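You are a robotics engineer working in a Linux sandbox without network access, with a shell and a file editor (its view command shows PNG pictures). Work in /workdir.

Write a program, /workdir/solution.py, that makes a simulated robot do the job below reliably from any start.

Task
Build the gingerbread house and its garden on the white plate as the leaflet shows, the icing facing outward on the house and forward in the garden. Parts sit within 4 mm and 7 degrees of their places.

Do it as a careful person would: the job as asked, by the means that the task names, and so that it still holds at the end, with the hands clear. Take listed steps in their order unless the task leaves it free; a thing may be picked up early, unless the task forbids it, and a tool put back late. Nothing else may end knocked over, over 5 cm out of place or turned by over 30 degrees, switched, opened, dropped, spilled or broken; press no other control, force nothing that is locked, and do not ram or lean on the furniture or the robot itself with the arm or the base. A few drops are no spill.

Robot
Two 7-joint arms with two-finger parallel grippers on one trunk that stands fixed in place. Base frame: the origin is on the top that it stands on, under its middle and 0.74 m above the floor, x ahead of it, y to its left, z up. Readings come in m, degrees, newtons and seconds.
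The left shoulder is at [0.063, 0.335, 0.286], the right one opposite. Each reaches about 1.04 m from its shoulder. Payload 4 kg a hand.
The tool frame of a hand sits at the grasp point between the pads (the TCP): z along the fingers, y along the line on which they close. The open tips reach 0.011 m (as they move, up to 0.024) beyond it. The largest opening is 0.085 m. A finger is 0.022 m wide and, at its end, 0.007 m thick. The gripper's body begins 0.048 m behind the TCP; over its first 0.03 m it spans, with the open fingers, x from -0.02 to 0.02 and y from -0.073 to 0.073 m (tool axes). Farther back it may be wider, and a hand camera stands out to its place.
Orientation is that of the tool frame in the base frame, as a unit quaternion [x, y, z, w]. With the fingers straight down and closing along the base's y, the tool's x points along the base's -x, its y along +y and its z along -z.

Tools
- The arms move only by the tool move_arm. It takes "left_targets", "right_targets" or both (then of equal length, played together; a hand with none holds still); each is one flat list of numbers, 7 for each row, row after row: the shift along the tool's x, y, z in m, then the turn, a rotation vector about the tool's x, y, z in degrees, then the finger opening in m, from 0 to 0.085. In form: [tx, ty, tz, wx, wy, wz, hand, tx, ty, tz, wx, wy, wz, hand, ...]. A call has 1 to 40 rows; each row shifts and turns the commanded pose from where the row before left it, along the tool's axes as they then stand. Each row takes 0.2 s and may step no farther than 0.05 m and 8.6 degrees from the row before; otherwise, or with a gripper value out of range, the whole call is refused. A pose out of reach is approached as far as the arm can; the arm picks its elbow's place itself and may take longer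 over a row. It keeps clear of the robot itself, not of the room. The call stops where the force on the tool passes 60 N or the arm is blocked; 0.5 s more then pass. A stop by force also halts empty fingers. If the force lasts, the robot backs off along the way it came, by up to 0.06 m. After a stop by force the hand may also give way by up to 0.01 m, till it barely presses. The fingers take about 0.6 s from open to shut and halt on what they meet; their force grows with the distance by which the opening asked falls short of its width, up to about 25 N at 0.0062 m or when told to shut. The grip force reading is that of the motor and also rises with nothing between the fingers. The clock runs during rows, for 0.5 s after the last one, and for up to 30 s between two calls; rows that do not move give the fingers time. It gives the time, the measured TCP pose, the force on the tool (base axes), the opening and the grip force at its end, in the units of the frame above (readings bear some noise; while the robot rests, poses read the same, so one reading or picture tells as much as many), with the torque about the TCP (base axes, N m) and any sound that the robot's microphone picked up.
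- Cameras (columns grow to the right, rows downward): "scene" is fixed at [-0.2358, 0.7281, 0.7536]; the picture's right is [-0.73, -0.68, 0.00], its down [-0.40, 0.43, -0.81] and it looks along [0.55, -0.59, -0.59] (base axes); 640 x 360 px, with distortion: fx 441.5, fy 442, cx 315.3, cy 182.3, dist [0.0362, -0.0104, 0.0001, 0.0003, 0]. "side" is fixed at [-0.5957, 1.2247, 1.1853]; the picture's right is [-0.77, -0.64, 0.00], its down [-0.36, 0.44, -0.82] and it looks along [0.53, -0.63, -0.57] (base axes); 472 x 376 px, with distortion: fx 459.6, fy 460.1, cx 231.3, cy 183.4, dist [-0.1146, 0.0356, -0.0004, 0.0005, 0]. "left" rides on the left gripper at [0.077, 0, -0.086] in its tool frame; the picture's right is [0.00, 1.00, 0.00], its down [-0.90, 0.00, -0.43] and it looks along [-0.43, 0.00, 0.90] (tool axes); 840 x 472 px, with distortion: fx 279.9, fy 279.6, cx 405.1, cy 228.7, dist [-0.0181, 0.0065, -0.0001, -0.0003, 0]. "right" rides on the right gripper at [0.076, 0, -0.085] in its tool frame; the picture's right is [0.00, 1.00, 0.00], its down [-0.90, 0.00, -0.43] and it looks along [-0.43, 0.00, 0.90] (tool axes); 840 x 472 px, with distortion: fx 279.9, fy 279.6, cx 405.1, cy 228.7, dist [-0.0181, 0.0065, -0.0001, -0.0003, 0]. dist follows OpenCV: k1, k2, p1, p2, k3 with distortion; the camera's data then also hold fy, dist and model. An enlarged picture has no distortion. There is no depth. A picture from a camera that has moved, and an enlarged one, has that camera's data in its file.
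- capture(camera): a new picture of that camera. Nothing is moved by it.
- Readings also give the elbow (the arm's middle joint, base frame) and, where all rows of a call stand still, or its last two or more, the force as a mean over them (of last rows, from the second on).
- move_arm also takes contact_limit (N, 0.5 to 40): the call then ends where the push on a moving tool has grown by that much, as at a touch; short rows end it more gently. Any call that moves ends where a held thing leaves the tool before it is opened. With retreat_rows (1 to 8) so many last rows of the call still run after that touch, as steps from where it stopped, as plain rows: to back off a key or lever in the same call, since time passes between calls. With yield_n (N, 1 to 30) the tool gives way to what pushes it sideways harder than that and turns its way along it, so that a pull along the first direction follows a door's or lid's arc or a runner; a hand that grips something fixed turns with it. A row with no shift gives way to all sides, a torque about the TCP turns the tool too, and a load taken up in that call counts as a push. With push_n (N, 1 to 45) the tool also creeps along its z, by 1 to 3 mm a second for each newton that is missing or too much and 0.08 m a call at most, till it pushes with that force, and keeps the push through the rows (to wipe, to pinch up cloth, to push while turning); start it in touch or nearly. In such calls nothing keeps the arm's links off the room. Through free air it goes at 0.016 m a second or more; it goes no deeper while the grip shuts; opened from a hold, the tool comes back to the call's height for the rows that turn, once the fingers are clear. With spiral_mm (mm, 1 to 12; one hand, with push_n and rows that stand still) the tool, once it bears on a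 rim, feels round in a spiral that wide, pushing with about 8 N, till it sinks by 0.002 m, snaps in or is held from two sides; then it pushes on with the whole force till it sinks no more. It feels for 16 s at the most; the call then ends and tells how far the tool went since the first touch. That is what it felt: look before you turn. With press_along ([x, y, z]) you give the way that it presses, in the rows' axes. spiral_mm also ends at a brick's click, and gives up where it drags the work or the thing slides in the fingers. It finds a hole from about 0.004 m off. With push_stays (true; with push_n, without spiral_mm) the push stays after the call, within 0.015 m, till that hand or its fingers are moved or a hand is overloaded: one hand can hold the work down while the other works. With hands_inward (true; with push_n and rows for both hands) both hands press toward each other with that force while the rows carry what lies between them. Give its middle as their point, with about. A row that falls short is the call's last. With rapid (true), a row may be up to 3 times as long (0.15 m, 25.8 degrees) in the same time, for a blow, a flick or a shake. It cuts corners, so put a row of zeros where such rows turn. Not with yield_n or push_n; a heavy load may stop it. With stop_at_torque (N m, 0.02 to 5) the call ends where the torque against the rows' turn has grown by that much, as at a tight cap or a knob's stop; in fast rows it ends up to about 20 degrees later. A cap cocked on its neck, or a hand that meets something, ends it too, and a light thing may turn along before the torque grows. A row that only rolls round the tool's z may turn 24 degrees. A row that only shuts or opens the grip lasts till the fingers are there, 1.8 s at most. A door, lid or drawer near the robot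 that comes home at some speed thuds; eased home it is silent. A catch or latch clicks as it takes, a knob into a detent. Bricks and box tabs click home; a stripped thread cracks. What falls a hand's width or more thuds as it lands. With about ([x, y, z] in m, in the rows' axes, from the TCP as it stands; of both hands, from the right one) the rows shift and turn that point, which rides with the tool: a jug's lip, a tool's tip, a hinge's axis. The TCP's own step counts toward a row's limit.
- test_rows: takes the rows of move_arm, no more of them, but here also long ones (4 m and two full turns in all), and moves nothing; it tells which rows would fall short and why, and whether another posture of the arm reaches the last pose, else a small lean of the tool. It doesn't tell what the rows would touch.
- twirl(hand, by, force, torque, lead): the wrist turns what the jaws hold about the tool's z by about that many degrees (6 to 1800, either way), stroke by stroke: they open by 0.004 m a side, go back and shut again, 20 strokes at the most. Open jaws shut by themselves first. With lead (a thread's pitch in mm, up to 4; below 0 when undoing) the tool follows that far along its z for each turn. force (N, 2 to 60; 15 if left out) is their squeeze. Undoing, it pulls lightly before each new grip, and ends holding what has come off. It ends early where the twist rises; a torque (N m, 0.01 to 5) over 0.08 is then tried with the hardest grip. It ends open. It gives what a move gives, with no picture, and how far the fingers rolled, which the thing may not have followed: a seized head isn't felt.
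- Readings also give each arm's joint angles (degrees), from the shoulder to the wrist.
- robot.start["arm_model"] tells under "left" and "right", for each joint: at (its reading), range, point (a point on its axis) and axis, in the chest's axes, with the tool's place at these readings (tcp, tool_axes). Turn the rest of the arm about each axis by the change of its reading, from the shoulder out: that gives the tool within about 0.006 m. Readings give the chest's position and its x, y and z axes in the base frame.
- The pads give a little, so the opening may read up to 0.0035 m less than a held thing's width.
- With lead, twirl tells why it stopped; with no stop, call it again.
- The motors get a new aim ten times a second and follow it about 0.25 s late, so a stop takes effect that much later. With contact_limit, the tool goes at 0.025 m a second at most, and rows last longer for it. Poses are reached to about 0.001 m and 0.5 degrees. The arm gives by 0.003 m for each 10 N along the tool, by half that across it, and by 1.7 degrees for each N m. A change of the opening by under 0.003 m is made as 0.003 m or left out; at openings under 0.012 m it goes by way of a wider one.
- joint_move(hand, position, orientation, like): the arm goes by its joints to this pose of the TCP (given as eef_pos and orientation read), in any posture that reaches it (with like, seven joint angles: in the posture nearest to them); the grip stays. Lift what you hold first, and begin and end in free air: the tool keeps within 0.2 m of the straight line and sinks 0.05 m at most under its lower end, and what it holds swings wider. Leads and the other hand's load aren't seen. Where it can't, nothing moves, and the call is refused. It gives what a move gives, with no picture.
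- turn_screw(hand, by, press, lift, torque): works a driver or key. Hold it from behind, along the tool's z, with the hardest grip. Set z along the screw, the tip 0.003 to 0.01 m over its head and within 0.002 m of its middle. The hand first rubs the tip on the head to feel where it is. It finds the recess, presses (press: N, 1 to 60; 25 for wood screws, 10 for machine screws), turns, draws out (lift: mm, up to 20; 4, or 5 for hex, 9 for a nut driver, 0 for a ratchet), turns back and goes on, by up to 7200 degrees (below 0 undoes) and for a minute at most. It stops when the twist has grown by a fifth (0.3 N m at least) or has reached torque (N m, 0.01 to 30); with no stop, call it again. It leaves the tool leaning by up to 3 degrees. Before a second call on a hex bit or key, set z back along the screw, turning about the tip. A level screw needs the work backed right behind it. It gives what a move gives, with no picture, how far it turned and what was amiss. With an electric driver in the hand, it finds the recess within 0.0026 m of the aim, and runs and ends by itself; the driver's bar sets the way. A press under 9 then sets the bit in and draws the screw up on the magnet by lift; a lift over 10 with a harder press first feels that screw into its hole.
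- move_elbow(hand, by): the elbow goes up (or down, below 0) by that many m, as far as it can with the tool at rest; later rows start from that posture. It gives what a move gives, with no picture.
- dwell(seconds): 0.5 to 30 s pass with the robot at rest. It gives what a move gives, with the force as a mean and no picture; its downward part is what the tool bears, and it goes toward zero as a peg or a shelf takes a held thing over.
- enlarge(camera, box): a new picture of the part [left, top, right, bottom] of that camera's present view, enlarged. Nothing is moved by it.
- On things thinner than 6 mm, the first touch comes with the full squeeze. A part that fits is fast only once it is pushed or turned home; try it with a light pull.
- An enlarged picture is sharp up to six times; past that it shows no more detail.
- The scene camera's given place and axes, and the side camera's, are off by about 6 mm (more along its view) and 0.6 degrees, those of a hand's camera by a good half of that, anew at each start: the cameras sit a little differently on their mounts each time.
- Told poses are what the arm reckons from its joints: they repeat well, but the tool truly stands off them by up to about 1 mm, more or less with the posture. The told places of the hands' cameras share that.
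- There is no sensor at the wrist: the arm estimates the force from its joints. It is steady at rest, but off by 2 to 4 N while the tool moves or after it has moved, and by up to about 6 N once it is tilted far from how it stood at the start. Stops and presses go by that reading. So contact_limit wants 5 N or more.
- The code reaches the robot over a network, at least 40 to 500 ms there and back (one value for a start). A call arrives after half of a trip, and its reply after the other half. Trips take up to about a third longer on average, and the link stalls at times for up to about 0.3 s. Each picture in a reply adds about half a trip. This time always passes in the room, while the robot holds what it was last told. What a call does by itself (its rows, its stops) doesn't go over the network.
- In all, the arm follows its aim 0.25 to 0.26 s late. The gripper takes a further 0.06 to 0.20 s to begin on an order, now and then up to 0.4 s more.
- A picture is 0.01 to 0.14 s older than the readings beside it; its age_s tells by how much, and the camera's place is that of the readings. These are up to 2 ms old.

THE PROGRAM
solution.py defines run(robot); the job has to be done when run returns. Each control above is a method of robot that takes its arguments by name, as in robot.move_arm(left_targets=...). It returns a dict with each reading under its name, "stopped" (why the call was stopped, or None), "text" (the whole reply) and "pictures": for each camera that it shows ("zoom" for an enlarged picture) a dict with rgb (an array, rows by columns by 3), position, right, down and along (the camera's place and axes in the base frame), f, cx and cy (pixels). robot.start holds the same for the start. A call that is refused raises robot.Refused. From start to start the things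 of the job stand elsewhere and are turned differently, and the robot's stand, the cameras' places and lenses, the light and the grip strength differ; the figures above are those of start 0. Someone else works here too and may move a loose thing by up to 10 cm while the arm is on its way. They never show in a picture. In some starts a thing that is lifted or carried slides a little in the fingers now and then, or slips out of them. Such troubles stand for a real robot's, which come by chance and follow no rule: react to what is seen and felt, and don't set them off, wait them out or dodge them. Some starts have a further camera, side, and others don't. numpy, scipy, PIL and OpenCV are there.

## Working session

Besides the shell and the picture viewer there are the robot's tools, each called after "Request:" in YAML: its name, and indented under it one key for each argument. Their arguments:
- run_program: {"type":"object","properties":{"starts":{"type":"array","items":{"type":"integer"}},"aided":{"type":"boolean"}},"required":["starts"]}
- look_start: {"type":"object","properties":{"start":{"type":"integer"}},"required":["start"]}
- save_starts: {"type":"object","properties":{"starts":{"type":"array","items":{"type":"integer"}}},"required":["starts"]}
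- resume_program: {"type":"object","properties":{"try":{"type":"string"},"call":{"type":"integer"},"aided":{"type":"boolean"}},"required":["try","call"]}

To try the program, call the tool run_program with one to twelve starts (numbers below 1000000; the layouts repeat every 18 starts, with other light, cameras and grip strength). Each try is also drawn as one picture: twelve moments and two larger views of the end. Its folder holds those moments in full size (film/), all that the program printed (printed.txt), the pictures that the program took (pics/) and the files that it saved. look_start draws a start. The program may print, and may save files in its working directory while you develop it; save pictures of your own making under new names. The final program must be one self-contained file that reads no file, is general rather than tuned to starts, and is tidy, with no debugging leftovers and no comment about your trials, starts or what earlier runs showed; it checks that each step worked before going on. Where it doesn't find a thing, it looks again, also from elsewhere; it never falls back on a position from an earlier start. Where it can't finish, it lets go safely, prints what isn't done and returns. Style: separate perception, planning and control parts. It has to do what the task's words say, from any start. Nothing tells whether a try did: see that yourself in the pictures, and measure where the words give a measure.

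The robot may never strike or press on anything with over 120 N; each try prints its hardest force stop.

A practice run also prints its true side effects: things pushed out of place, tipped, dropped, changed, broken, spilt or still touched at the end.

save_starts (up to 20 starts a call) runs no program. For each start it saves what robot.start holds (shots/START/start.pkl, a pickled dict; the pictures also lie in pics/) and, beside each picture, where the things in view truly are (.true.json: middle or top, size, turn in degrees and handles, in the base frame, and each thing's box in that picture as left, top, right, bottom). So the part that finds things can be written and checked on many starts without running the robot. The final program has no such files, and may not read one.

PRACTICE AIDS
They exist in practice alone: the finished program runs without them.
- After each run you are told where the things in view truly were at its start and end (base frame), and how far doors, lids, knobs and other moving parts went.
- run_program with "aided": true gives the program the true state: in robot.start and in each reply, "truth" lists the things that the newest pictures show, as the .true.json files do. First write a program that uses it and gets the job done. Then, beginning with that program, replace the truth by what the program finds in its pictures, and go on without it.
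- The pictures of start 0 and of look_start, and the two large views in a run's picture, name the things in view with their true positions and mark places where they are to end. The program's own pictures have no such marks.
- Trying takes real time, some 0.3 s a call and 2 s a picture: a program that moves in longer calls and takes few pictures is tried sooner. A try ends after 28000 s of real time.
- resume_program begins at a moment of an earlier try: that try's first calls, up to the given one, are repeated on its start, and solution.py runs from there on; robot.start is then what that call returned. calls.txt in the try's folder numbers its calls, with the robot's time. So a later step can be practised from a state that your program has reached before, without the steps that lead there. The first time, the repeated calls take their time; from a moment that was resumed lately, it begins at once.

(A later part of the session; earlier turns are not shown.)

```bash
cd /workdir; ls; ls dev src; wc -l src/*
```

```text
dev
pics
runs
shots
solution.py
src
start0
v
dev:
D2.pkl
ba.py
base.py
cal.pkl
cal2.pkl
e1.py
e10.py
e2.py
e3.py
e4.py
e5.py
e6.py
e7.py
e8.py
e9.py
kin.py
lib.py
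meas.py
mont.py
parts.pkl
t1.py
t2.py
t3.py

src:
s1_geometry.py
s2_kit.py
s3_perception.py
s4_planning.py
  118 src/s1_geometry.py
  249 src/s2_kit.py
  363 src/s3_perception.py
  351 src/s4_planning.py
 1081 total
```

```bash
cd /workdir; cat src/s1_geometry.py src/s2_kit.py
```

```text
"""Builds the gingerbread house and its garden on the white plate, as the leaflet shows.

One arm carries each part while the other watches it from the side. The part is measured against
the plate in both hand cameras, lowered into its place by feel, released and then checked.

Sections: geometry, the kit, perception, planning, control, the job.
Lengths are in metres, poses are 4 x 4 matrices and angles are in degrees unless noted.
"""
import itertools
from dataclasses import dataclass

import cv2
import numpy as np
from scipy.spatial import cKDTree
from scipy.spatial.transform import Rotation

MM = 0.001
UP = np.array([0.0, 0.0, 1.0])
NO_BALLS = np.zeros((0, 4))


# ==================================================================================================
# Geometry
# ==================================================================================================

def make_pose(rotation, position):
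    pose = np.eye(4)
    pose[:3, :3] = rotation
    pose[:3, 3] = position
    return pose


def shift(x=0.0, y=0.0, z=0.0):
    return make_pose(np.eye(3), (x, y, z))


def turn(axis, degrees):
    return make_pose(Rotation.from_euler(axis, degrees, degrees=True).as_matrix(), 0.0)


def shifted(poses, offsets):
    """One pose or a stack of poses, shifted along the base's axes."""
    poses = np.array(poses)
    poses[..., :3, 3] += offsets
    return poses


def nudge(step):
    """The pose given by a shift and a rotation vector in radians."""
    return make_pose(Rotation.from_rotvec(step[3:6]).as_matrix(), step[:3])


def step_of(pose):
    return np.r_[pose[:3, 3], Rotation.from_matrix(pose[:3, :3]).as_rotvec()]


def inverse(pose):
    return np.linalg.inv(pose)


def transform(pose, points):
    return np.asarray(points) @ pose[:3, :3].T + pose[:3, 3]


def unit(vectors):
    return vectors / (np.linalg.norm(vectors, axis=-1, keepdims=True) + 1e-12)


def dot(a, b):
    return np.sum(a * b, axis=-1)


def angle_between(a, b):
    return np.degrees(np.arccos(np.clip(dot(unit(a), unit(b)), -1.0, 1.0)))


def direction(azimuth, elevation):
    az, el = np.radians(azimuth), np.radians(elevation)
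    return np.array([np.cos(el) * np.cos(az), np.cos(el) * np.sin(az), np.sin(el)])


def grid(*axes):
    return np.stack(np.meshgrid(*axes, indexing="ij"), -1).reshape(-1, len(axes))


def span(low, high, pitch):
    """Values from low to high that lie at most a pitch apart."""
    return np.linspace(low, high, int(np.ceil((high - low) / pitch - 1e-6)) + 1)


def ramp(values, low, high):
    return np.clip((values - low) / (high - low), 0.0, 1.0)


def as_balls(points, radius):
    """Bodies are handled as rows of balls: x, y, z and radius."""
    points = np.reshape(points, (-1, 3))
    return np.column_stack([points, np.broadcast_to(radius, len(points))])


def move_balls(poses, balls):
    """The balls as they stand at one pose, or at each of a stack of poses."""
    centres = balls[:, :3] @ np.swapaxes(poses[..., :3, :3], -1, -2) + poses[..., None, :3, 3]
    return np.concatenate([centres, np.broadcast_to(balls[:, 3:], centres.shape[:-1] + (1,))], axis=-1)


def join_balls(groups):
    return np.vstack([NO_BALLS, *groups])


def hidden(points, eye, balls):
    """Which points have one of the balls between themselves and the eye."""
    rays, centres = points - eye, balls[:, :3] - eye
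    along = unit(rays) @ centres.T
    nearest = np.clip(along, 0.0, np.linalg.norm(rays, axis=1)[:, None])
    return np.any(dot(centres, centres) - 2 * along * nearest + nearest ** 2 < balls[:, 3] ** 2, axis=1)


# ==================================================================================================
# The kit: its shapes and the leaflet's plan
# ==================================================================================================

THICKNESS = 6.6 * MM
SKIN = THICKNESS / 2
TRAY_FLOOR = 5.0 * MM
HOLDER_HEIGHT = 12.0 * MM
PLATE_TOP = 16.0 * MM
SLOT_DEPTH = 11.5 * MM
BALL_RADIUS = 11.7 * MM
BALL_HEIGHT = 61.5 * MM
KNOB_HEIGHT = 16.0 * MM


def mirrored(right_half):
    """A counter-clockwise outline from its right half, given in millimetres from the bottom up."""
    left_half = [(-x, z) for x, z in reversed(right_half) if x > 0]
    return np.array(list(right_half) + left_half) * MM


def arc(x, z, radius, first, last):
    return [(x + radius * np.cos(a), z + radius * np.sin(a)) for a in np.radians(span(first, last, 15))]


def disc(radius):
    return np.array(arc(0, 0, radius, 0, 360)[:-1]) * MM


def rectangle(length, width):
    return mirrored([(length / 2, -width / 2), (length / 2, width / 2)])


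def walk(outline, pitch):
    """Points along an outline that keep off its corners, with their outward normals."""
    points, normals = [], []
    for first, last in zip(outline, np.roll(outline, -1, axis=0)):
        count = max(1, int(np.linalg.norm(last - first) / pitch))
        points += [first + (last - first) * (i + 0.5) / count for i in range(count)]
        normals += [unit(np.array([last[1] - first[1], first[0] - last[0]]))] * count
    return np.array(points), np.array(normals)


def sight_normals(points, tangents, outward, eye):
    """Normals of the planes through the eye and an edge, pointing to the edge's outer side."""
    normals = unit(np.cross(tangents, points - eye))
    return normals * np.sign(dot(normals, outward))[:, None]


class Prism:
    """An outline in the x-z plane of its frame, extruded evenly along y."""
    CELL = 0.25 * MM

    def __init__(self, outline, depth, colour, frame=np.eye(4)):
        self.half, self.colour, self.frame = depth / 2, colour, frame
        self.corners = np.insert(outline, 1, 0.0, axis=1)
        self.sides = unit(np.roll(self.corners, -1, axis=0) - self.corners)
        self.rim, self.rim_normals = (np.insert(a, 1, 0.0, axis=1) for a in walk(outline, 2 * MM))
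        self.origin = outline.min(0) - 2 * self.CELL
        cells = (outline - self.origin) / self.CELL
        mask = np.zeros(np.ceil(cells.max(0)[::-1]).astype(int) + 3, np.uint8)
        cv2.fillPoly(mask, [np.round(cells * 16).astype(np.int32)], 1, shift=4)
        self.inset = cv2.distanceTransform(mask, cv2.DIST_L2, 3) * self.CELL

    def contains(self, points, margin=0.0):
        local = transform(inverse(self.frame), points)
        cell = np.round((local[..., ::2] - self.origin) / self.CELL).astype(int)
        cell = np.clip(cell, 0, np.array(self.inset.shape[::-1]) - 1)
        return (self.inset[cell[..., 1], cell[..., 0]] > margin) & (np.abs(local[..., 1]) < self.half)

    def face(self, margin, pitch=3 * MM):
        """Points of the middle plane that keep a margin from the outline."""
        low, high = self.corners.min(0), self.corners.max(0)
        points = transform(self.frame, grid(span(low[0], high[0], pitch), [0.0], span(low[2], high[2], pitch)))
        return points[self.contains(points, margin)]

    def balls(self):
        radius = self.inset.max()
        if radius < self.half:
            ends = self.half - radius
            return as_balls(transform(self.frame, grid([0.0], span(-ends, ends, 3 * MM), [0.0])), radius)
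        border = transform(self.frame, (self.rim - self.half * self.rim_normals)[::2])
        return as_balls(np.vstack([self.face(self.half + MM, 4.5 * MM), border]), self.half)

    def contour(self, eye):
        """Points of the edges between a seen and an unseen face, with their sight normals."""
        eye, y_axis = transform(inverse(self.frame), eye), np.array([0.0, 1.0, 0.0])
        points, tangents, outward = [], [], []
        side_seen = dot(eye - self.rim, self.rim_normals) > 0
        for sign in (-1, 1):
            face_seen = sign * eye[1] > self.half
            normals = self.rim_normals[side_seen != face_seen]
            points.append(self.rim[side_seen != face_seen] + sign * self.half * y_axis)
            tangents.append(np.cross(normals, y_axis))
            outward.append(normals if face_seen else np.tile(sign * y_axis, (len(normals), 1)))
        seen = dot(eye - self.corners, np.cross(y_axis, self.sides)) > 0
        before = np.roll(self.sides, 1, axis=0)
        convex = np.cross(before, self.sides)[:, 1] < 0
        across = span(MM - self.half, self.half - MM, 1.6 * MM)[:, None] * y_axis
        for i in np.flatnonzero(convex & (seen != np.roll(seen, 1))):
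            points.append(self.corners[i] + across)
            tangents.append(np.tile(y_axis, (len(across), 1)))
            outward.append(np.tile(before[i] - self.sides[i], (len(across), 1)))
        points = np.vstack(points)
        normals = sight_normals(points, np.vstack(tangents), np.vstack(outward), eye)
        return transform(self.frame, points), normals @ self.frame[:3, :3].T


class Ball:
    def __init__(self, centre, radius, colour):
        self.centre, self.radius, self.colour = np.array(centre), radius, colour

    def contains(self, points):
        return np.linalg.norm(points - self.centre, axis=-1) < self.radius

    def balls(self):
        return as_balls(self.centre, self.radius)

    def contour(self, eye):
        sine = self.radius / np.linalg.norm(eye - self.centre)
        axes = np.linalg.svd((eye - self.centre)[None])[2][1:]
        around = np.array(arc(0, 0, 1, 0, 360)[:-1] + arc(0, 0, 1, 7.5, 352.5)) @ axes
        normals = sine * unit(eye - self.centre) + np.sqrt(1 - sine ** 2) * around
        return self.centre + self.radius * normals, normals


class Shape:
    """A part in its own frame: x along it, z up from its foot, the icing toward -y."""

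    def __init__(self, name, *solids, foot=0.0, studs=NO_BALLS):
        self.name, self.solids, self.foot = name, solids, foot
        self.balls = join_balls([studs] + [solid.balls() for solid in solids])
        self.centre = (self.balls[:, :3].min(0) + self.balls[:, :3].max(0)) / 2

    def contains(self, points):
        return np.any([solid.contains(points) for solid in self.solids], axis=0)

    def contours(self, eye):
        """For each colour, the points of the silhouette and their sight normals."""
        reach = np.geomspace(0.7, 90, 22) * MM
        for solid in self.solids:
            points, normals = solid.contour(eye)
            beside = points + 0.7 * MM * normals
            rays = beside[:, None] + np.r_[-reach, reach][:, None] * unit(eye - beside)[:, None]
            free = ~self.contains(rays).any(1)
            yield solid.colour, points[free], normals[free]


class Plate:
    """The building plate: its origin is the middle of its top, and its front is toward -y."""
    name = "plate"
    HALF = np.array([125.0, 100.0]) * MM
    SLOTS = [(0, 74.5, 100.7, 7.3), (0, -18.5, 100.7, 7.3), (-46.5, 28, 7.6, 69), (46.5, 28, 7.6, 69),
             (-96, 50, 21, 7.6), (96, 50, 21, 7.6), (-73, -78, 57, 7.6), (73, -78, 57, 7.6), (0, -78, 31, 7.6)]
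    HOLES = [(-98, -20), (98, -20)]

    def __init__(self):
        cuts = [rectangle(w, h) + np.array([x, y]) * MM for x, y, w, h in self.SLOTS]
        cuts += [disc(3.25)[::2] + np.array(hole) * MM for hole in self.HOLES]
        points, normals = walk(mirrored([self.HALF * [1, -1] / MM, self.HALF / MM]), 3 * MM)
        straight = (self.HALF - np.abs(points)).max(1) > 22 * MM
        edges = [(points[straight], normals[straight])] + [walk(cut[::-1], 2 * MM) for cut in cuts]
        self.rim, self.rim_normals = (np.insert(np.vstack(a), 2, 0.0, axis=1) for a in zip(*edges))
        self.centre = np.zeros(3)

    def contours(self, eye):
        yield "white", self.rim, sight_normals(self.rim, np.cross(self.rim_normals, [0, 0, 1]), self.rim_normals, eye)


def biscuit(name, right_half):
    return Shape(name, Prism(mirrored(right_half), THICKNESS, "biscuit"), foot=right_half[0][0] * MM)


def lollipop(colour):
    stick = Prism(disc(2.75), 52 * MM, "stick", shift(z=26 * MM) @ turn("x", 90))
    return Shape(colour + " lollipop", Ball((0, 0, BALL_HEIGHT), BALL_RADIUS, colour), stick)


GABLE_OUTLINE = [(50, 0), (50, 66), (35, 81), (40, 86), (40, 88.8), (32.5, 96.3), (30, 96), (25, 91), (0, 116)]
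PLATE = Plate()
WINDOW_GABLE = biscuit("window gable", GABLE_OUTLINE)
DOOR_GABLE = biscuit("door gable", GABLE_OUTLINE)
WALL = biscuit("side wall", [(34, 0), (34, 11.5), (42, 11.5), (42, 64)])
TREE = biscuit("tree", [(10, 0), (10, 22), (24, 22), (11, 40), (19, 40), (7, 57), (13.5, 57), (0, 76)])
MAN = biscuit("gingerbread man", [(15, 0), (15, 13), (14.7, 17), (9, 33), (9, 37), *arc(17, 43, 6, -90, 90),
                                  (9, 49), (9, 51), (6.2, 51), *arc(0, 59.5, 10.5, -45, 75), (0, 70)])
FENCE = biscuit("fence", [(28, 0), (28, 11.5), (36, 11.5), (36, 34.5), (28.8, 41), (21.6, 34.5), (14.4, 41),
                          (7.2, 34.5), (0, 41)])
ROOF = Shape("roof", Prism(rectangle(128, 82), THICKNESS, "biscuit"),
             Prism(disc(8.5), KNOB_HEIGHT, "red", shift(y=-SKIN - KNOB_HEIGHT / 2)),
             studs=as_balls([(-25 * MM, -SKIN - MM, 0), (25 * MM, -SKIN - MM, 0)], 3.5 * MM))
CANDY = Shape("candy stick", Prism(disc(5.5), 110 * MM, "striped", turn("z", 90)))
RED_LOLLIPOP, YELLOW_LOLLIPOP = lollipop("red"), lollipop("yellow")
UPRIGHT_BISCUITS = (WINDOW_GABLE, DOOR_GABLE, WALL, TREE, MAN, FENCE)
LOLLIPOPS = (RED_LOLLIPOP, YELLOW_LOLLIPOP)


@dataclass(eq=False)
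class Place:
    """Where a part belongs in the plate's frame, the way out of there and how deep it engages.

    A part comes down a little aside of its place where it has to pass close to a neighbour.
    """
    shape: Shape
    pose: np.ndarray
    way_out: np.ndarray
    depth: float
    aside: tuple = (0.0, 0.0, 0.0)


def slot(shape, x, y, yaw=0, aside=(0, 0)):
    pose = shift(x * MM, y * MM, -SLOT_DEPTH) @ turn("z", yaw)
    return Place(shape, pose, UP, SLOT_DEPTH, (aside[0] * MM, aside[1] * MM, 0.0))


def roof_side(yaw):
    frame = shift(y=28 * MM, z=-SLOT_DEPTH) @ turn("z", yaw)
    pose = frame @ shift(y=-30 * MM, z=86 * MM) @ turn("x", -45) @ shift(y=-SKIN)
    return Place(ROOF, pose, -pose[:3, 1], 9.5 * MM)


RIDGE = Place(CANDY, shift(y=28 * MM, z=121.8 * MM - SLOT_DEPTH) @ turn("z", 90), UP, 4 * MM)
LEAFLET = [
    [slot(WINDOW_GABLE, 0, 74.5, 180)],
    [slot(WALL, -46.5, 28, -90, (0, -8)), slot(WALL, 46.5, 28, 90, (0, -8))],
    [slot(DOOR_GABLE, 0, -18.5, 0, (0, -6))],
    [roof_side(-90), roof_side(90)],
    [RIDGE],
    [slot(TREE, -96, 50, 0, (-5, 0)), slot(TREE, 96, 50, 0, (5, 0))],
    [slot(YELLOW_LOLLIPOP, 98, -20), slot(RED_LOLLIPOP, -98, -20)],
    [slot(FENCE, -73, -78), slot(FENCE, 73, -78), slot(MAN, 0, -78)],
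]


@dataclass(eq=False)
class Part:
    """A part that has been seen, with its pose in the base frame."""
    shape: Shape
    pose: np.ndarray

    @property
    def centre(self):
        return transform(self.pose, self.shape.centre)

    @property
    def balls(self):
        return move_balls(self.pose, self.shape.balls)
```

```bash
cd /workdir; cat src/s3_perception.py
```

```text
# ==================================================================================================
# Perception
# ==================================================================================================

def leeway(x, y, z, roll, pitch, yaw):
    """How far a pose may be off, from millimetres and degrees."""
    return np.r_[np.array([x, y, z]) * MM, np.radians([roll, pitch, yaw])] + 1e-7


class View:
    """An undistorted picture with its camera's pose and the known bodies that block its sight."""

    def __init__(self, picture, correction=np.eye(4), blockers=NO_BALLS):
        u, _, v = np.linalg.svd(np.column_stack([picture["right"], picture["down"], picture["along"]]))
        self.told = make_pose(u @ v, picture["position"])
        self.pose = self.told @ correction
        self.f, self.middle = picture["f"], np.array([picture["cx"], picture["cy"]])
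        self.rgb = np.asarray(picture["rgb"], np.float32)
        self.blockers = blockers
        self.maps = colour_maps(self.rgb)

    @property
    def eye(self):
        return self.pose[:3, 3]

    def project(self, points):
        local = transform(inverse(self.pose), points)
        return self.f * local[..., :2] / np.maximum(local[..., 2:], 1e-3) + self.middle

    def pixel_size(self, points):
        return np.maximum(dot(points - self.eye, self.pose[:3, 2]), 0.01) / self.f

    def sample(self, image, points):
        """The image's values at a table of points; not a number outside the picture."""
        pixels = self.project(points).astype(np.float32)
        return cv2.remap(image, pixels, None, cv2.INTER_LINEAR, borderValue=(np.nan,) * 4)

    def shows(self, points, blockers=NO_BALLS):
        pixels = self.project(points)
        inside = np.all((pixels > 4) & (pixels < np.array(self.rgb.shape[1::-1]) - 5), axis=1)
        return inside & ~hidden(points, self.eye, join_balls([self.blockers, blockers]))


def colour_maps(rgb):
    """How much each pixel looks like each of the kit's colours, whatever the brightness."""
    smooth = cv2.GaussianBlur(rgb, (0, 0), 0.8)
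    red, green, blue = np.moveaxis(np.log(np.maximum(smooth - 0.6 * np.percentile(smooth, 0.3), 0) + 6), 2, 0)
    a, b = red - green, green - blue
    maps = {
        "brown": ramp(a, 0.25, 0.4) * ramp(b, 0.1, 0.22) * ramp(b - a, 0.35, 0.2) * ramp(a - b, 0.7, 0.5),
        "red": ramp(a - b, 0.4, 0.7) * ramp(b, -0.35, -0.2),
        "yellow": ramp(b - a, 0.35, 0.6) * ramp(a, -0.15, 0.0),
        "green": ramp(-a, 0.3, 0.5) * ramp(b, 0.2, 0.4),
        "white": smooth.min(2),
    }
    maps["biscuit"] = np.maximum(maps["brown"], maps["green"])
    pale = ramp(np.hypot(a, b), 0.3, 0.15)
    surroundings = cv2.medianBlur(maps["white"].astype(np.uint8), 41) + 1.0
    maps["pale"] = (pale * ramp(maps["white"] / surroundings, 1.1, 1.3)).astype(np.float32)
    maps["striped"] = np.maximum(maps["red"], maps["pale"])
    maps["striped"] = cv2.morphologyEx(maps["striped"], cv2.MORPH_CLOSE, np.ones((3, 3)))
    filled = np.max([maps[name] for name in ("biscuit", "red", "yellow")], axis=0)
    maps["solid"] = cv2.morphologyEx(filled, cv2.MORPH_CLOSE, np.ones((5, 5)))
    return maps


# ---- Fitting a shape to the edges in pictures ----

@dataclass
class Edges:
    """Silhouette points of a shape in one view, and how far out along their normals the edges lie."""
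    points: np.ndarray
    normals: np.ndarray
    offsets: np.ndarray
    pixel: np.ndarray
    expected: int

    def matches(self):
        return int(np.sum(np.abs(self.offsets) < 0.35 * MM + self.pixel))


def step_strength(view, colour, ladder):
    """For each rung of each ladder of points, how clearly the colour ends there."""
    def either_side(values):
        return (values[:, :-6] + values[:, 1:-5]) / 2, (values[:, 5:-1] + values[:, 6:]) / 2

    if colour == "stick":
        inner, outer = either_side(np.log(view.sample(view.rgb, ladder) + 10))
        change = np.abs(inner - outer).max(2)
        return 0.35 * np.sqrt(change / 0.06) * ramp(np.ptp(inner, axis=2), 0.35, 0.25)
    inner, outer = either_side(view.sample(view.maps[colour], ladder))
    if colour == "white":
        return 1.6 * (inner - outer) / (np.fmax.reduce(inner, axis=1, keepdims=True) + 1)
    return inner - outer


def find_edges(view, colour, points, normals, reach):
    """Offsets along the normals at which the colour ends; not a number where it doesn't."""
    pixel = view.pixel_size(points)
    rungs = int(np.clip(np.ceil(reach / np.median(pixel)), 2, 80))
    steps = np.arange(-rungs - 4, rungs + 5)
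    ladder = points[:, None] + (steps * pixel[:, None])[..., None] * normals[:, None]
    strength = np.nan_to_num(step_strength(view, colour, ladder))
    best = np.argmax(strength - 0.3 * np.abs(steps[3:-3]) / rungs * strength.max(1, keepdims=True), axis=1)
    rows = np.arange(len(points))
    found = strength[rows, best] > 0.35
    offsets = steps[3:-3][best].astype(float)
    for _ in range(2):
        rgb = view.sample(view.rgb, points[:, None] + ((offsets[:, None] + np.arange(-4, 5)) * pixel[:, None])[..., None] * normals[:, None])
        inner, outer = rgb[:, :2].mean(1), rgb[:, -2:].mean(1)
        share = dot(rgb[:, 2:-2] - outer[:, None], (inner - outer)[:, None]) / (dot(inner - outer, inner - outer)[:, None] + 1)
        offsets += np.nan_to_num(np.clip(share, 0, 1).sum(1) - 2.5)
    return np.where(found, offsets * pixel, np.nan)


def trace(view, shape, pose, reach, blockers=NO_BALLS):
    points, normals, offsets = [np.zeros((0, 3))], [np.zeros((0, 3))], [np.zeros(0)]
    for colour, local_points, local_normals in shape.contours(transform(inverse(pose), view.eye)):
        where, outward = transform(pose, local_points), local_normals @ pose[:3, :3].T
        seen = view.shows(where, blockers)
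        if seen.any():
            points.append(where[seen])
            normals.append(outward[seen])
            offsets.append(find_edges(view, colour, where[seen], outward[seen], reach))
    points, normals, offsets = map(np.concatenate, (points, normals, offsets))
    found = np.isfinite(offsets)
    return Edges(points[found], normals[found], offsets[found], view.pixel_size(points[found]), len(points))


def levers(edges, frame):
    """How the edges move along their normals for a small step expressed in a frame."""
    axes = frame[:3, :3]
    return np.hstack([edges.normals @ axes, np.cross(edges.points - frame[:3, 3], edges.normals) @ axes])


def robust_step(traces, jacobians, so_far, spread, reach):
    """The step that best explains the offsets, given a prior; each view's edges may swell a little."""
    pixel = np.concatenate([edges.pixel for edges in traces])
    offsets = np.concatenate([edges.offsets for edges in traces]) / pixel
    swell = np.repeat(np.eye(len(traces)), [len(edges.pixel) for edges in traces], axis=0)
    design = np.hstack([np.vstack(jacobians) / pixel[:, None], swell])
    stiffness = np.r_[spread, np.full(len(traces), 0.2)] ** -2.0
    pull = -stiffness * np.r_[so_far, np.zeros(len(traces))]
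    step = np.zeros(design.shape[1])
    for tolerance in (0.8, 0.5, 0.3, 0.2):
        scale = np.maximum(tolerance * reach / pixel, 0.6)
        weighted = design.T / (1 + ((offsets - design @ step) / scale) ** 2) ** 2
        step = np.linalg.solve(weighted @ design + np.diag(stiffness), weighted @ offsets + pull)
    return step[:len(spread)]


def narrowing(reach):
    return np.r_[reach, np.geomspace(reach, 0.8 * MM, 2 + int(np.log2(reach / (0.8 * MM)) * 1.3))]


@dataclass
class Fit:
    pose: np.ndarray
    traces: list

    @property
    def quality(self):
        """The share of the silhouette in sight that lies on an edge."""
        return sum(edges.matches() for edges in self.traces) / max(sum(edges.expected for edges in self.traces), 20)


def fit(shape, guess, views, spread, reach, frame=None, blockers=NO_BALLS):
    """Fits a shape's pose to the views. The spread is about the frame: by default level, at its centre."""
    frame = shift(*transform(guess, shape.centre)) if frame is None else frame
    local, step = inverse(frame) @ guess, np.zeros(6)
    for window in narrowing(reach):
        traces = [trace(view, shape, frame @ nudge(step) @ local, window, blockers) for view in views]
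        step += robust_step(traces, [levers(edges, frame @ shift(*step[:3])) for edges in traces], step, spread, window)
    return Fit(frame @ nudge(step) @ local, traces)


def calibrate(views, plate):
    """The correction of a hand camera's mount and the plate's pose, from that camera's views of it."""
    arm_error = leeway(0.3, 0.3, 0.3, 0.05, 0.05, 0.05)
    spread = np.r_[leeway(20, 20, 0.6, 0.05, 0.05, 10), leeway(4, 4, 5, 0.4, 0.4, 0.4), np.tile(arm_error, len(views))]
    step = np.zeros(len(spread))
    for window in np.r_[narrowing(8 * MM), 0.8 * MM]:
        pose = plate @ nudge(step)
        traces = [trace(view, PLATE, pose, window) for view in views]
        jacobians = [np.hstack([levers(edges, pose), -levers(edges, view.pose), np.kron(own, -levers(edges, view.pose))])
                     for edges, view, own in zip(traces, views, np.eye(len(views)))]
        step += robust_step(traces, jacobians, step, spread, window)
        for view, own_error in zip(views, step[12:].reshape(-1, 6)):
            view.pose = view.told @ nudge(step[6:12] + own_error)
    return nudge(step[6:12]), Fit(plate @ nudge(step), traces)


# ---- Searching for things ----

def find_plate(view, around):
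    """The plate's pose from its pattern of dark slots, anywhere within 0.4 m of a point."""
    pitch = 2.5 * MM
    xs, ys = (middle + np.arange(-160, 161) * pitch for middle in around[:2])
    above = view.sample(view.maps["white"], grid(xs, ys, [PLATE_TOP]).reshape(len(xs), len(ys), 3))
    above = cv2.GaussianBlur(np.log(np.nan_to_num(above, nan=np.nanmedian(above)) + 20), (0, 0), 0.8)
    inner, outer = (PLATE.rim[::2] + side * 3.5 * MM * PLATE.rim_normals[::2] for side in (-1, 1))
    peaks = []
    for yaw in range(0, 360, 3):
        kernel = np.zeros((141, 141), np.float32)
        for points, weight in ((inner, 1), (outer, -1)):
            cells = np.round(transform(turn("z", yaw), points) / pitch).astype(int) + 70
            np.add.at(kernel, (cells[:, 0], cells[:, 1]), weight)
        score = cv2.filter2D(above, -1, kernel, borderType=cv2.BORDER_REPLICATE)
        i, j = np.unravel_index(np.argmax(score), score.shape)
        peaks.append((score[i, j], shift(xs[i], ys[j], PLATE_TOP) @ turn("z", yaw)))
    guesses = [pose for _, pose in sorted(peaks, key=lambda peak: -peak[0])[:6]]
    fits = [fit(PLATE, guess, [view], leeway(20, 20, 6, 0.5, 0.5, 5), 6 * MM) for guess in guesses]
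    return max(fits, key=lambda found: found.quality)


class Hull:
    """Level slices of the space over the table, marked where all views show a colour."""
    PITCH, RISE, CELLS = 2 * MM, 3 * MM, 171
    SEEN_AS = {"biscuit": "solid", "stick": "pale"}

    def __init__(self, views, around):
        self.views, self.slices = views, {}
        self.xs, self.ys = (middle + np.arange(-self.CELLS, self.CELLS + 1) * self.PITCH for middle in around[:2])

    def slice(self, colour, height):
        key = self.SEEN_AS.get(colour, colour), round(height / self.RISE)
        if key not in self.slices:
            points = grid(self.xs, self.ys, [key[1] * self.RISE]).reshape(len(self.xs), len(self.ys), 3)
            seen = np.array([view.sample(view.maps[key[0]], points) for view in self.views])
            least = np.sort(seen, axis=0)[:2]
            self.slices[key] = np.nan_to_num(0.75 * least[0] + 0.25 * least[1])
        return self.slices[key]

    def candidates(self, shape, rest, count):
        """The poses, each a resting pose turned and shifted over the table, that suit the slices best."""
        probes = probes_of(shape, rest)
        anchor = probes[0][1]
        marked = self.slice(probes[0][0], anchor[2]) > 0.6
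        cells = np.argwhere(marked[46:-46, 46:-46]) + 46
        yaws = np.arange(0, 360 if shape in LOLLIPOPS or shape.foot and rest[2, 2] < 0.5 else 180, 5)
        turns = np.array([turn("z", yaw)[:2, :2] for yaw in yaws])
        score = np.zeros((len(cells), len(yaws)), np.float32)
        for colour, point, weight in probes:
            offset = np.round(turns @ (point - anchor)[:2] / self.PITCH).astype(int)
            score += weight * self.slice(colour, point[2])[cells[:, :1] + offset[:, 0], cells[:, 1:] + offset[:, 1]]
        poses = []
        while len(poses) < count and score.size and score.max() > 0.35:
            i, j = np.unravel_index(np.argmax(score), score.shape)
            where = shift(self.xs[cells[i, 0]], self.ys[cells[i, 1]])
            poses.append(where @ turn("z", yaws[j]) @ shift(-anchor[0], -anchor[1]) @ rest)
            score[np.linalg.norm(cells - cells[i], axis=1) * self.PITCH < 22 * MM] = 0
        return poses


def probes_of(shape, rest):
    """Weighted points that should, or should not, show a colour; the first is the most central."""
    probes = []
    floor = TRAY_FLOOR + HOLDER_HEIGHT if rest[2, 2] > 0.9 else -1.0
    around = np.array([direction(azimuth, 0) for azimuth in range(0, 360, 45)])
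    for solid in shape.solids:
        balls = move_balls(rest, solid.balls())
        balls = balls[balls[:, 2] > floor]
        inner = balls[np.argsort(np.linalg.norm(balls[:, :3] - balls[:, :3].mean(0), axis=1)), :3]
        outer = (inner[:, None] + (balls[0, 3] + 6 * MM) * around).reshape(-1, 3)
        outer = outer[cKDTree(inner).query(outer)[0] > balls[0, 3] + 5 * MM]
        for points, weight in ((inner, 1.0), (outer, -0.7)):
            points = points[np.linspace(0, len(points) - 1, min(len(points), 50)).astype(int)]
            probes += [(solid.colour, point, weight / len(points) / len(shape.solids)) for point in points]
    return probes


def resting_poses(shape):
    """The ways in which a part stands or lies on its tray."""
    on_tray = shift(z=TRAY_FLOOR)
    if shape is ROOF:
        return [on_tray @ shift(z=SKIN) @ turn("x", -90)]
    if shape is CANDY:
        return [shift(z=21 * MM)]
    if shape in LOLLIPOPS:
        return [on_tray, on_tray @ shift(z=2.7 * MM) @ turn("y", 81.5)]
    return [on_tray]


def holder_balls(part):
    """The holder that an upright part stands in."""
    length, width = part.shape.foot + 1.5 * MM, 4.5 * MM
    points = grid(span(-length, length, 4 * MM), [-width, width], [3 * MM, HOLDER_HEIGHT - 3 * MM])
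    return move_balls(part.pose, as_balls(points, 3.5 * MM))


def own_holder(part):
    return holder_balls(part) if part.pose[2, 2] > 0.9 and part.shape not in (ROOF, CANDY) else NO_BALLS


def refit(part, views, others, reach=6 * MM):
    """Fits a part that is at rest near its known pose."""
    blockers = join_balls([other.balls for other in others] + [own_holder(part)])
    return fit(part.shape, part.pose, views, leeway(8, 8, 1.2, 0.7, 0.7, 8), reach, blockers=blockers)


def face_colours(part, views, others, side):
    """The shares of a biscuit's face that are decorated, red and yellow; None if no view shows it well."""
    points = transform(part.pose, part.shape.solids[0].face(3.5 * MM, 1.5 * MM) + [0, side * SKIN, 0])
    blockers = join_balls([other.balls for other in others] + [own_holder(part)]) + [0, 0, 0, 2 * MM]
    samples = []
    for view in views:
        seen = view.shows(points, blockers)
        if seen.mean() > 0.45 and angle_between(view.eye - part.centre, side * part.pose[:3, 1]) < 72:
            white, red, yellow, green = (view.sample(view.maps[name], points[None, seen])
                                         for name in ("white", "red", "yellow", "green"))
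            iced = (white > 1.35 * np.percentile(white, 30) + 12) | (np.max([red, yellow, green], axis=0) > 0.6)
            samples.append([iced.mean(), np.mean(red > 0.6), np.mean(yellow > 0.6)])
    return np.mean(samples, axis=0) if samples else None


def identify(part, views, others):
    """Turns a biscuit's frame so that its icing is toward -y and tells the gables apart, if the views allow."""
    if part.shape not in UPRIGHT_BISCUITS:
        return part
    front, back = (face_colours(part, views, others, side) for side in (-1, 1))
    iced = [0.05 if face is None else face[0] for face in (front, back)]
    if abs(iced[0] - iced[1]) < 0.035:
        return None
    pose, face = (part.pose, front) if iced[0] > iced[1] else (part.pose @ turn("z", 180), back)
    if part.shape not in (WINDOW_GABLE, DOOR_GABLE):
        return Part(part.shape, pose)
    if face is None or abs(face[1] - face[2]) < 0.015:
        return None
    return Part(DOOR_GABLE if face[1] > face[2] else WINDOW_GABLE, pose)


def has_stripes(part, views):
    """Whether a candy stick shows both red and white in every view that it is in."""
    axis = part.balls[None, :, :3]
    shares = [[np.mean(view.sample(view.maps[name], axis) > 0.4) for name in ("red", "pale")]
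              for view in views if view.shows(axis[0]).all()]
    return bool(shares) and np.min(np.median(shares, axis=0)) > 0.12


def find_parts(views, around, wanted, known=()):
    """The parts of the wanted shapes that the views show, apart from those already known."""
    hull, proposals = Hull(views, around), []
    for shape in dict.fromkeys(WINDOW_GABLE if shape is DOOR_GABLE else shape for shape in wanted):
        for rest in resting_poses(shape):
            for pose in hull.candidates(shape, rest, 6):
                found = refit(Part(shape, pose), views, known)
                proposals.append((found.quality, Part(shape, found.pose)))
    parts = []
    for quality, part in sorted(proposals, key=lambda proposal: -proposal[0]):
        others = [*known, *parts]
        if quality > 0.3 and not any(overlap(part, other) for other in others):
            found = refit(part, views, others, 2 * MM)
            part.pose = found.pose
            part.quality = found.quality  #DBG
            if found.quality > 0.5 and (part.shape is not CANDY or has_stripes(part, views)):
                parts.append(part)
    return parts


def overlap(part, other):
    return np.mean(cKDTree(other.balls[:, :3]).query(part.balls[:, :3])[0] < 5 * MM) > 0.15
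```

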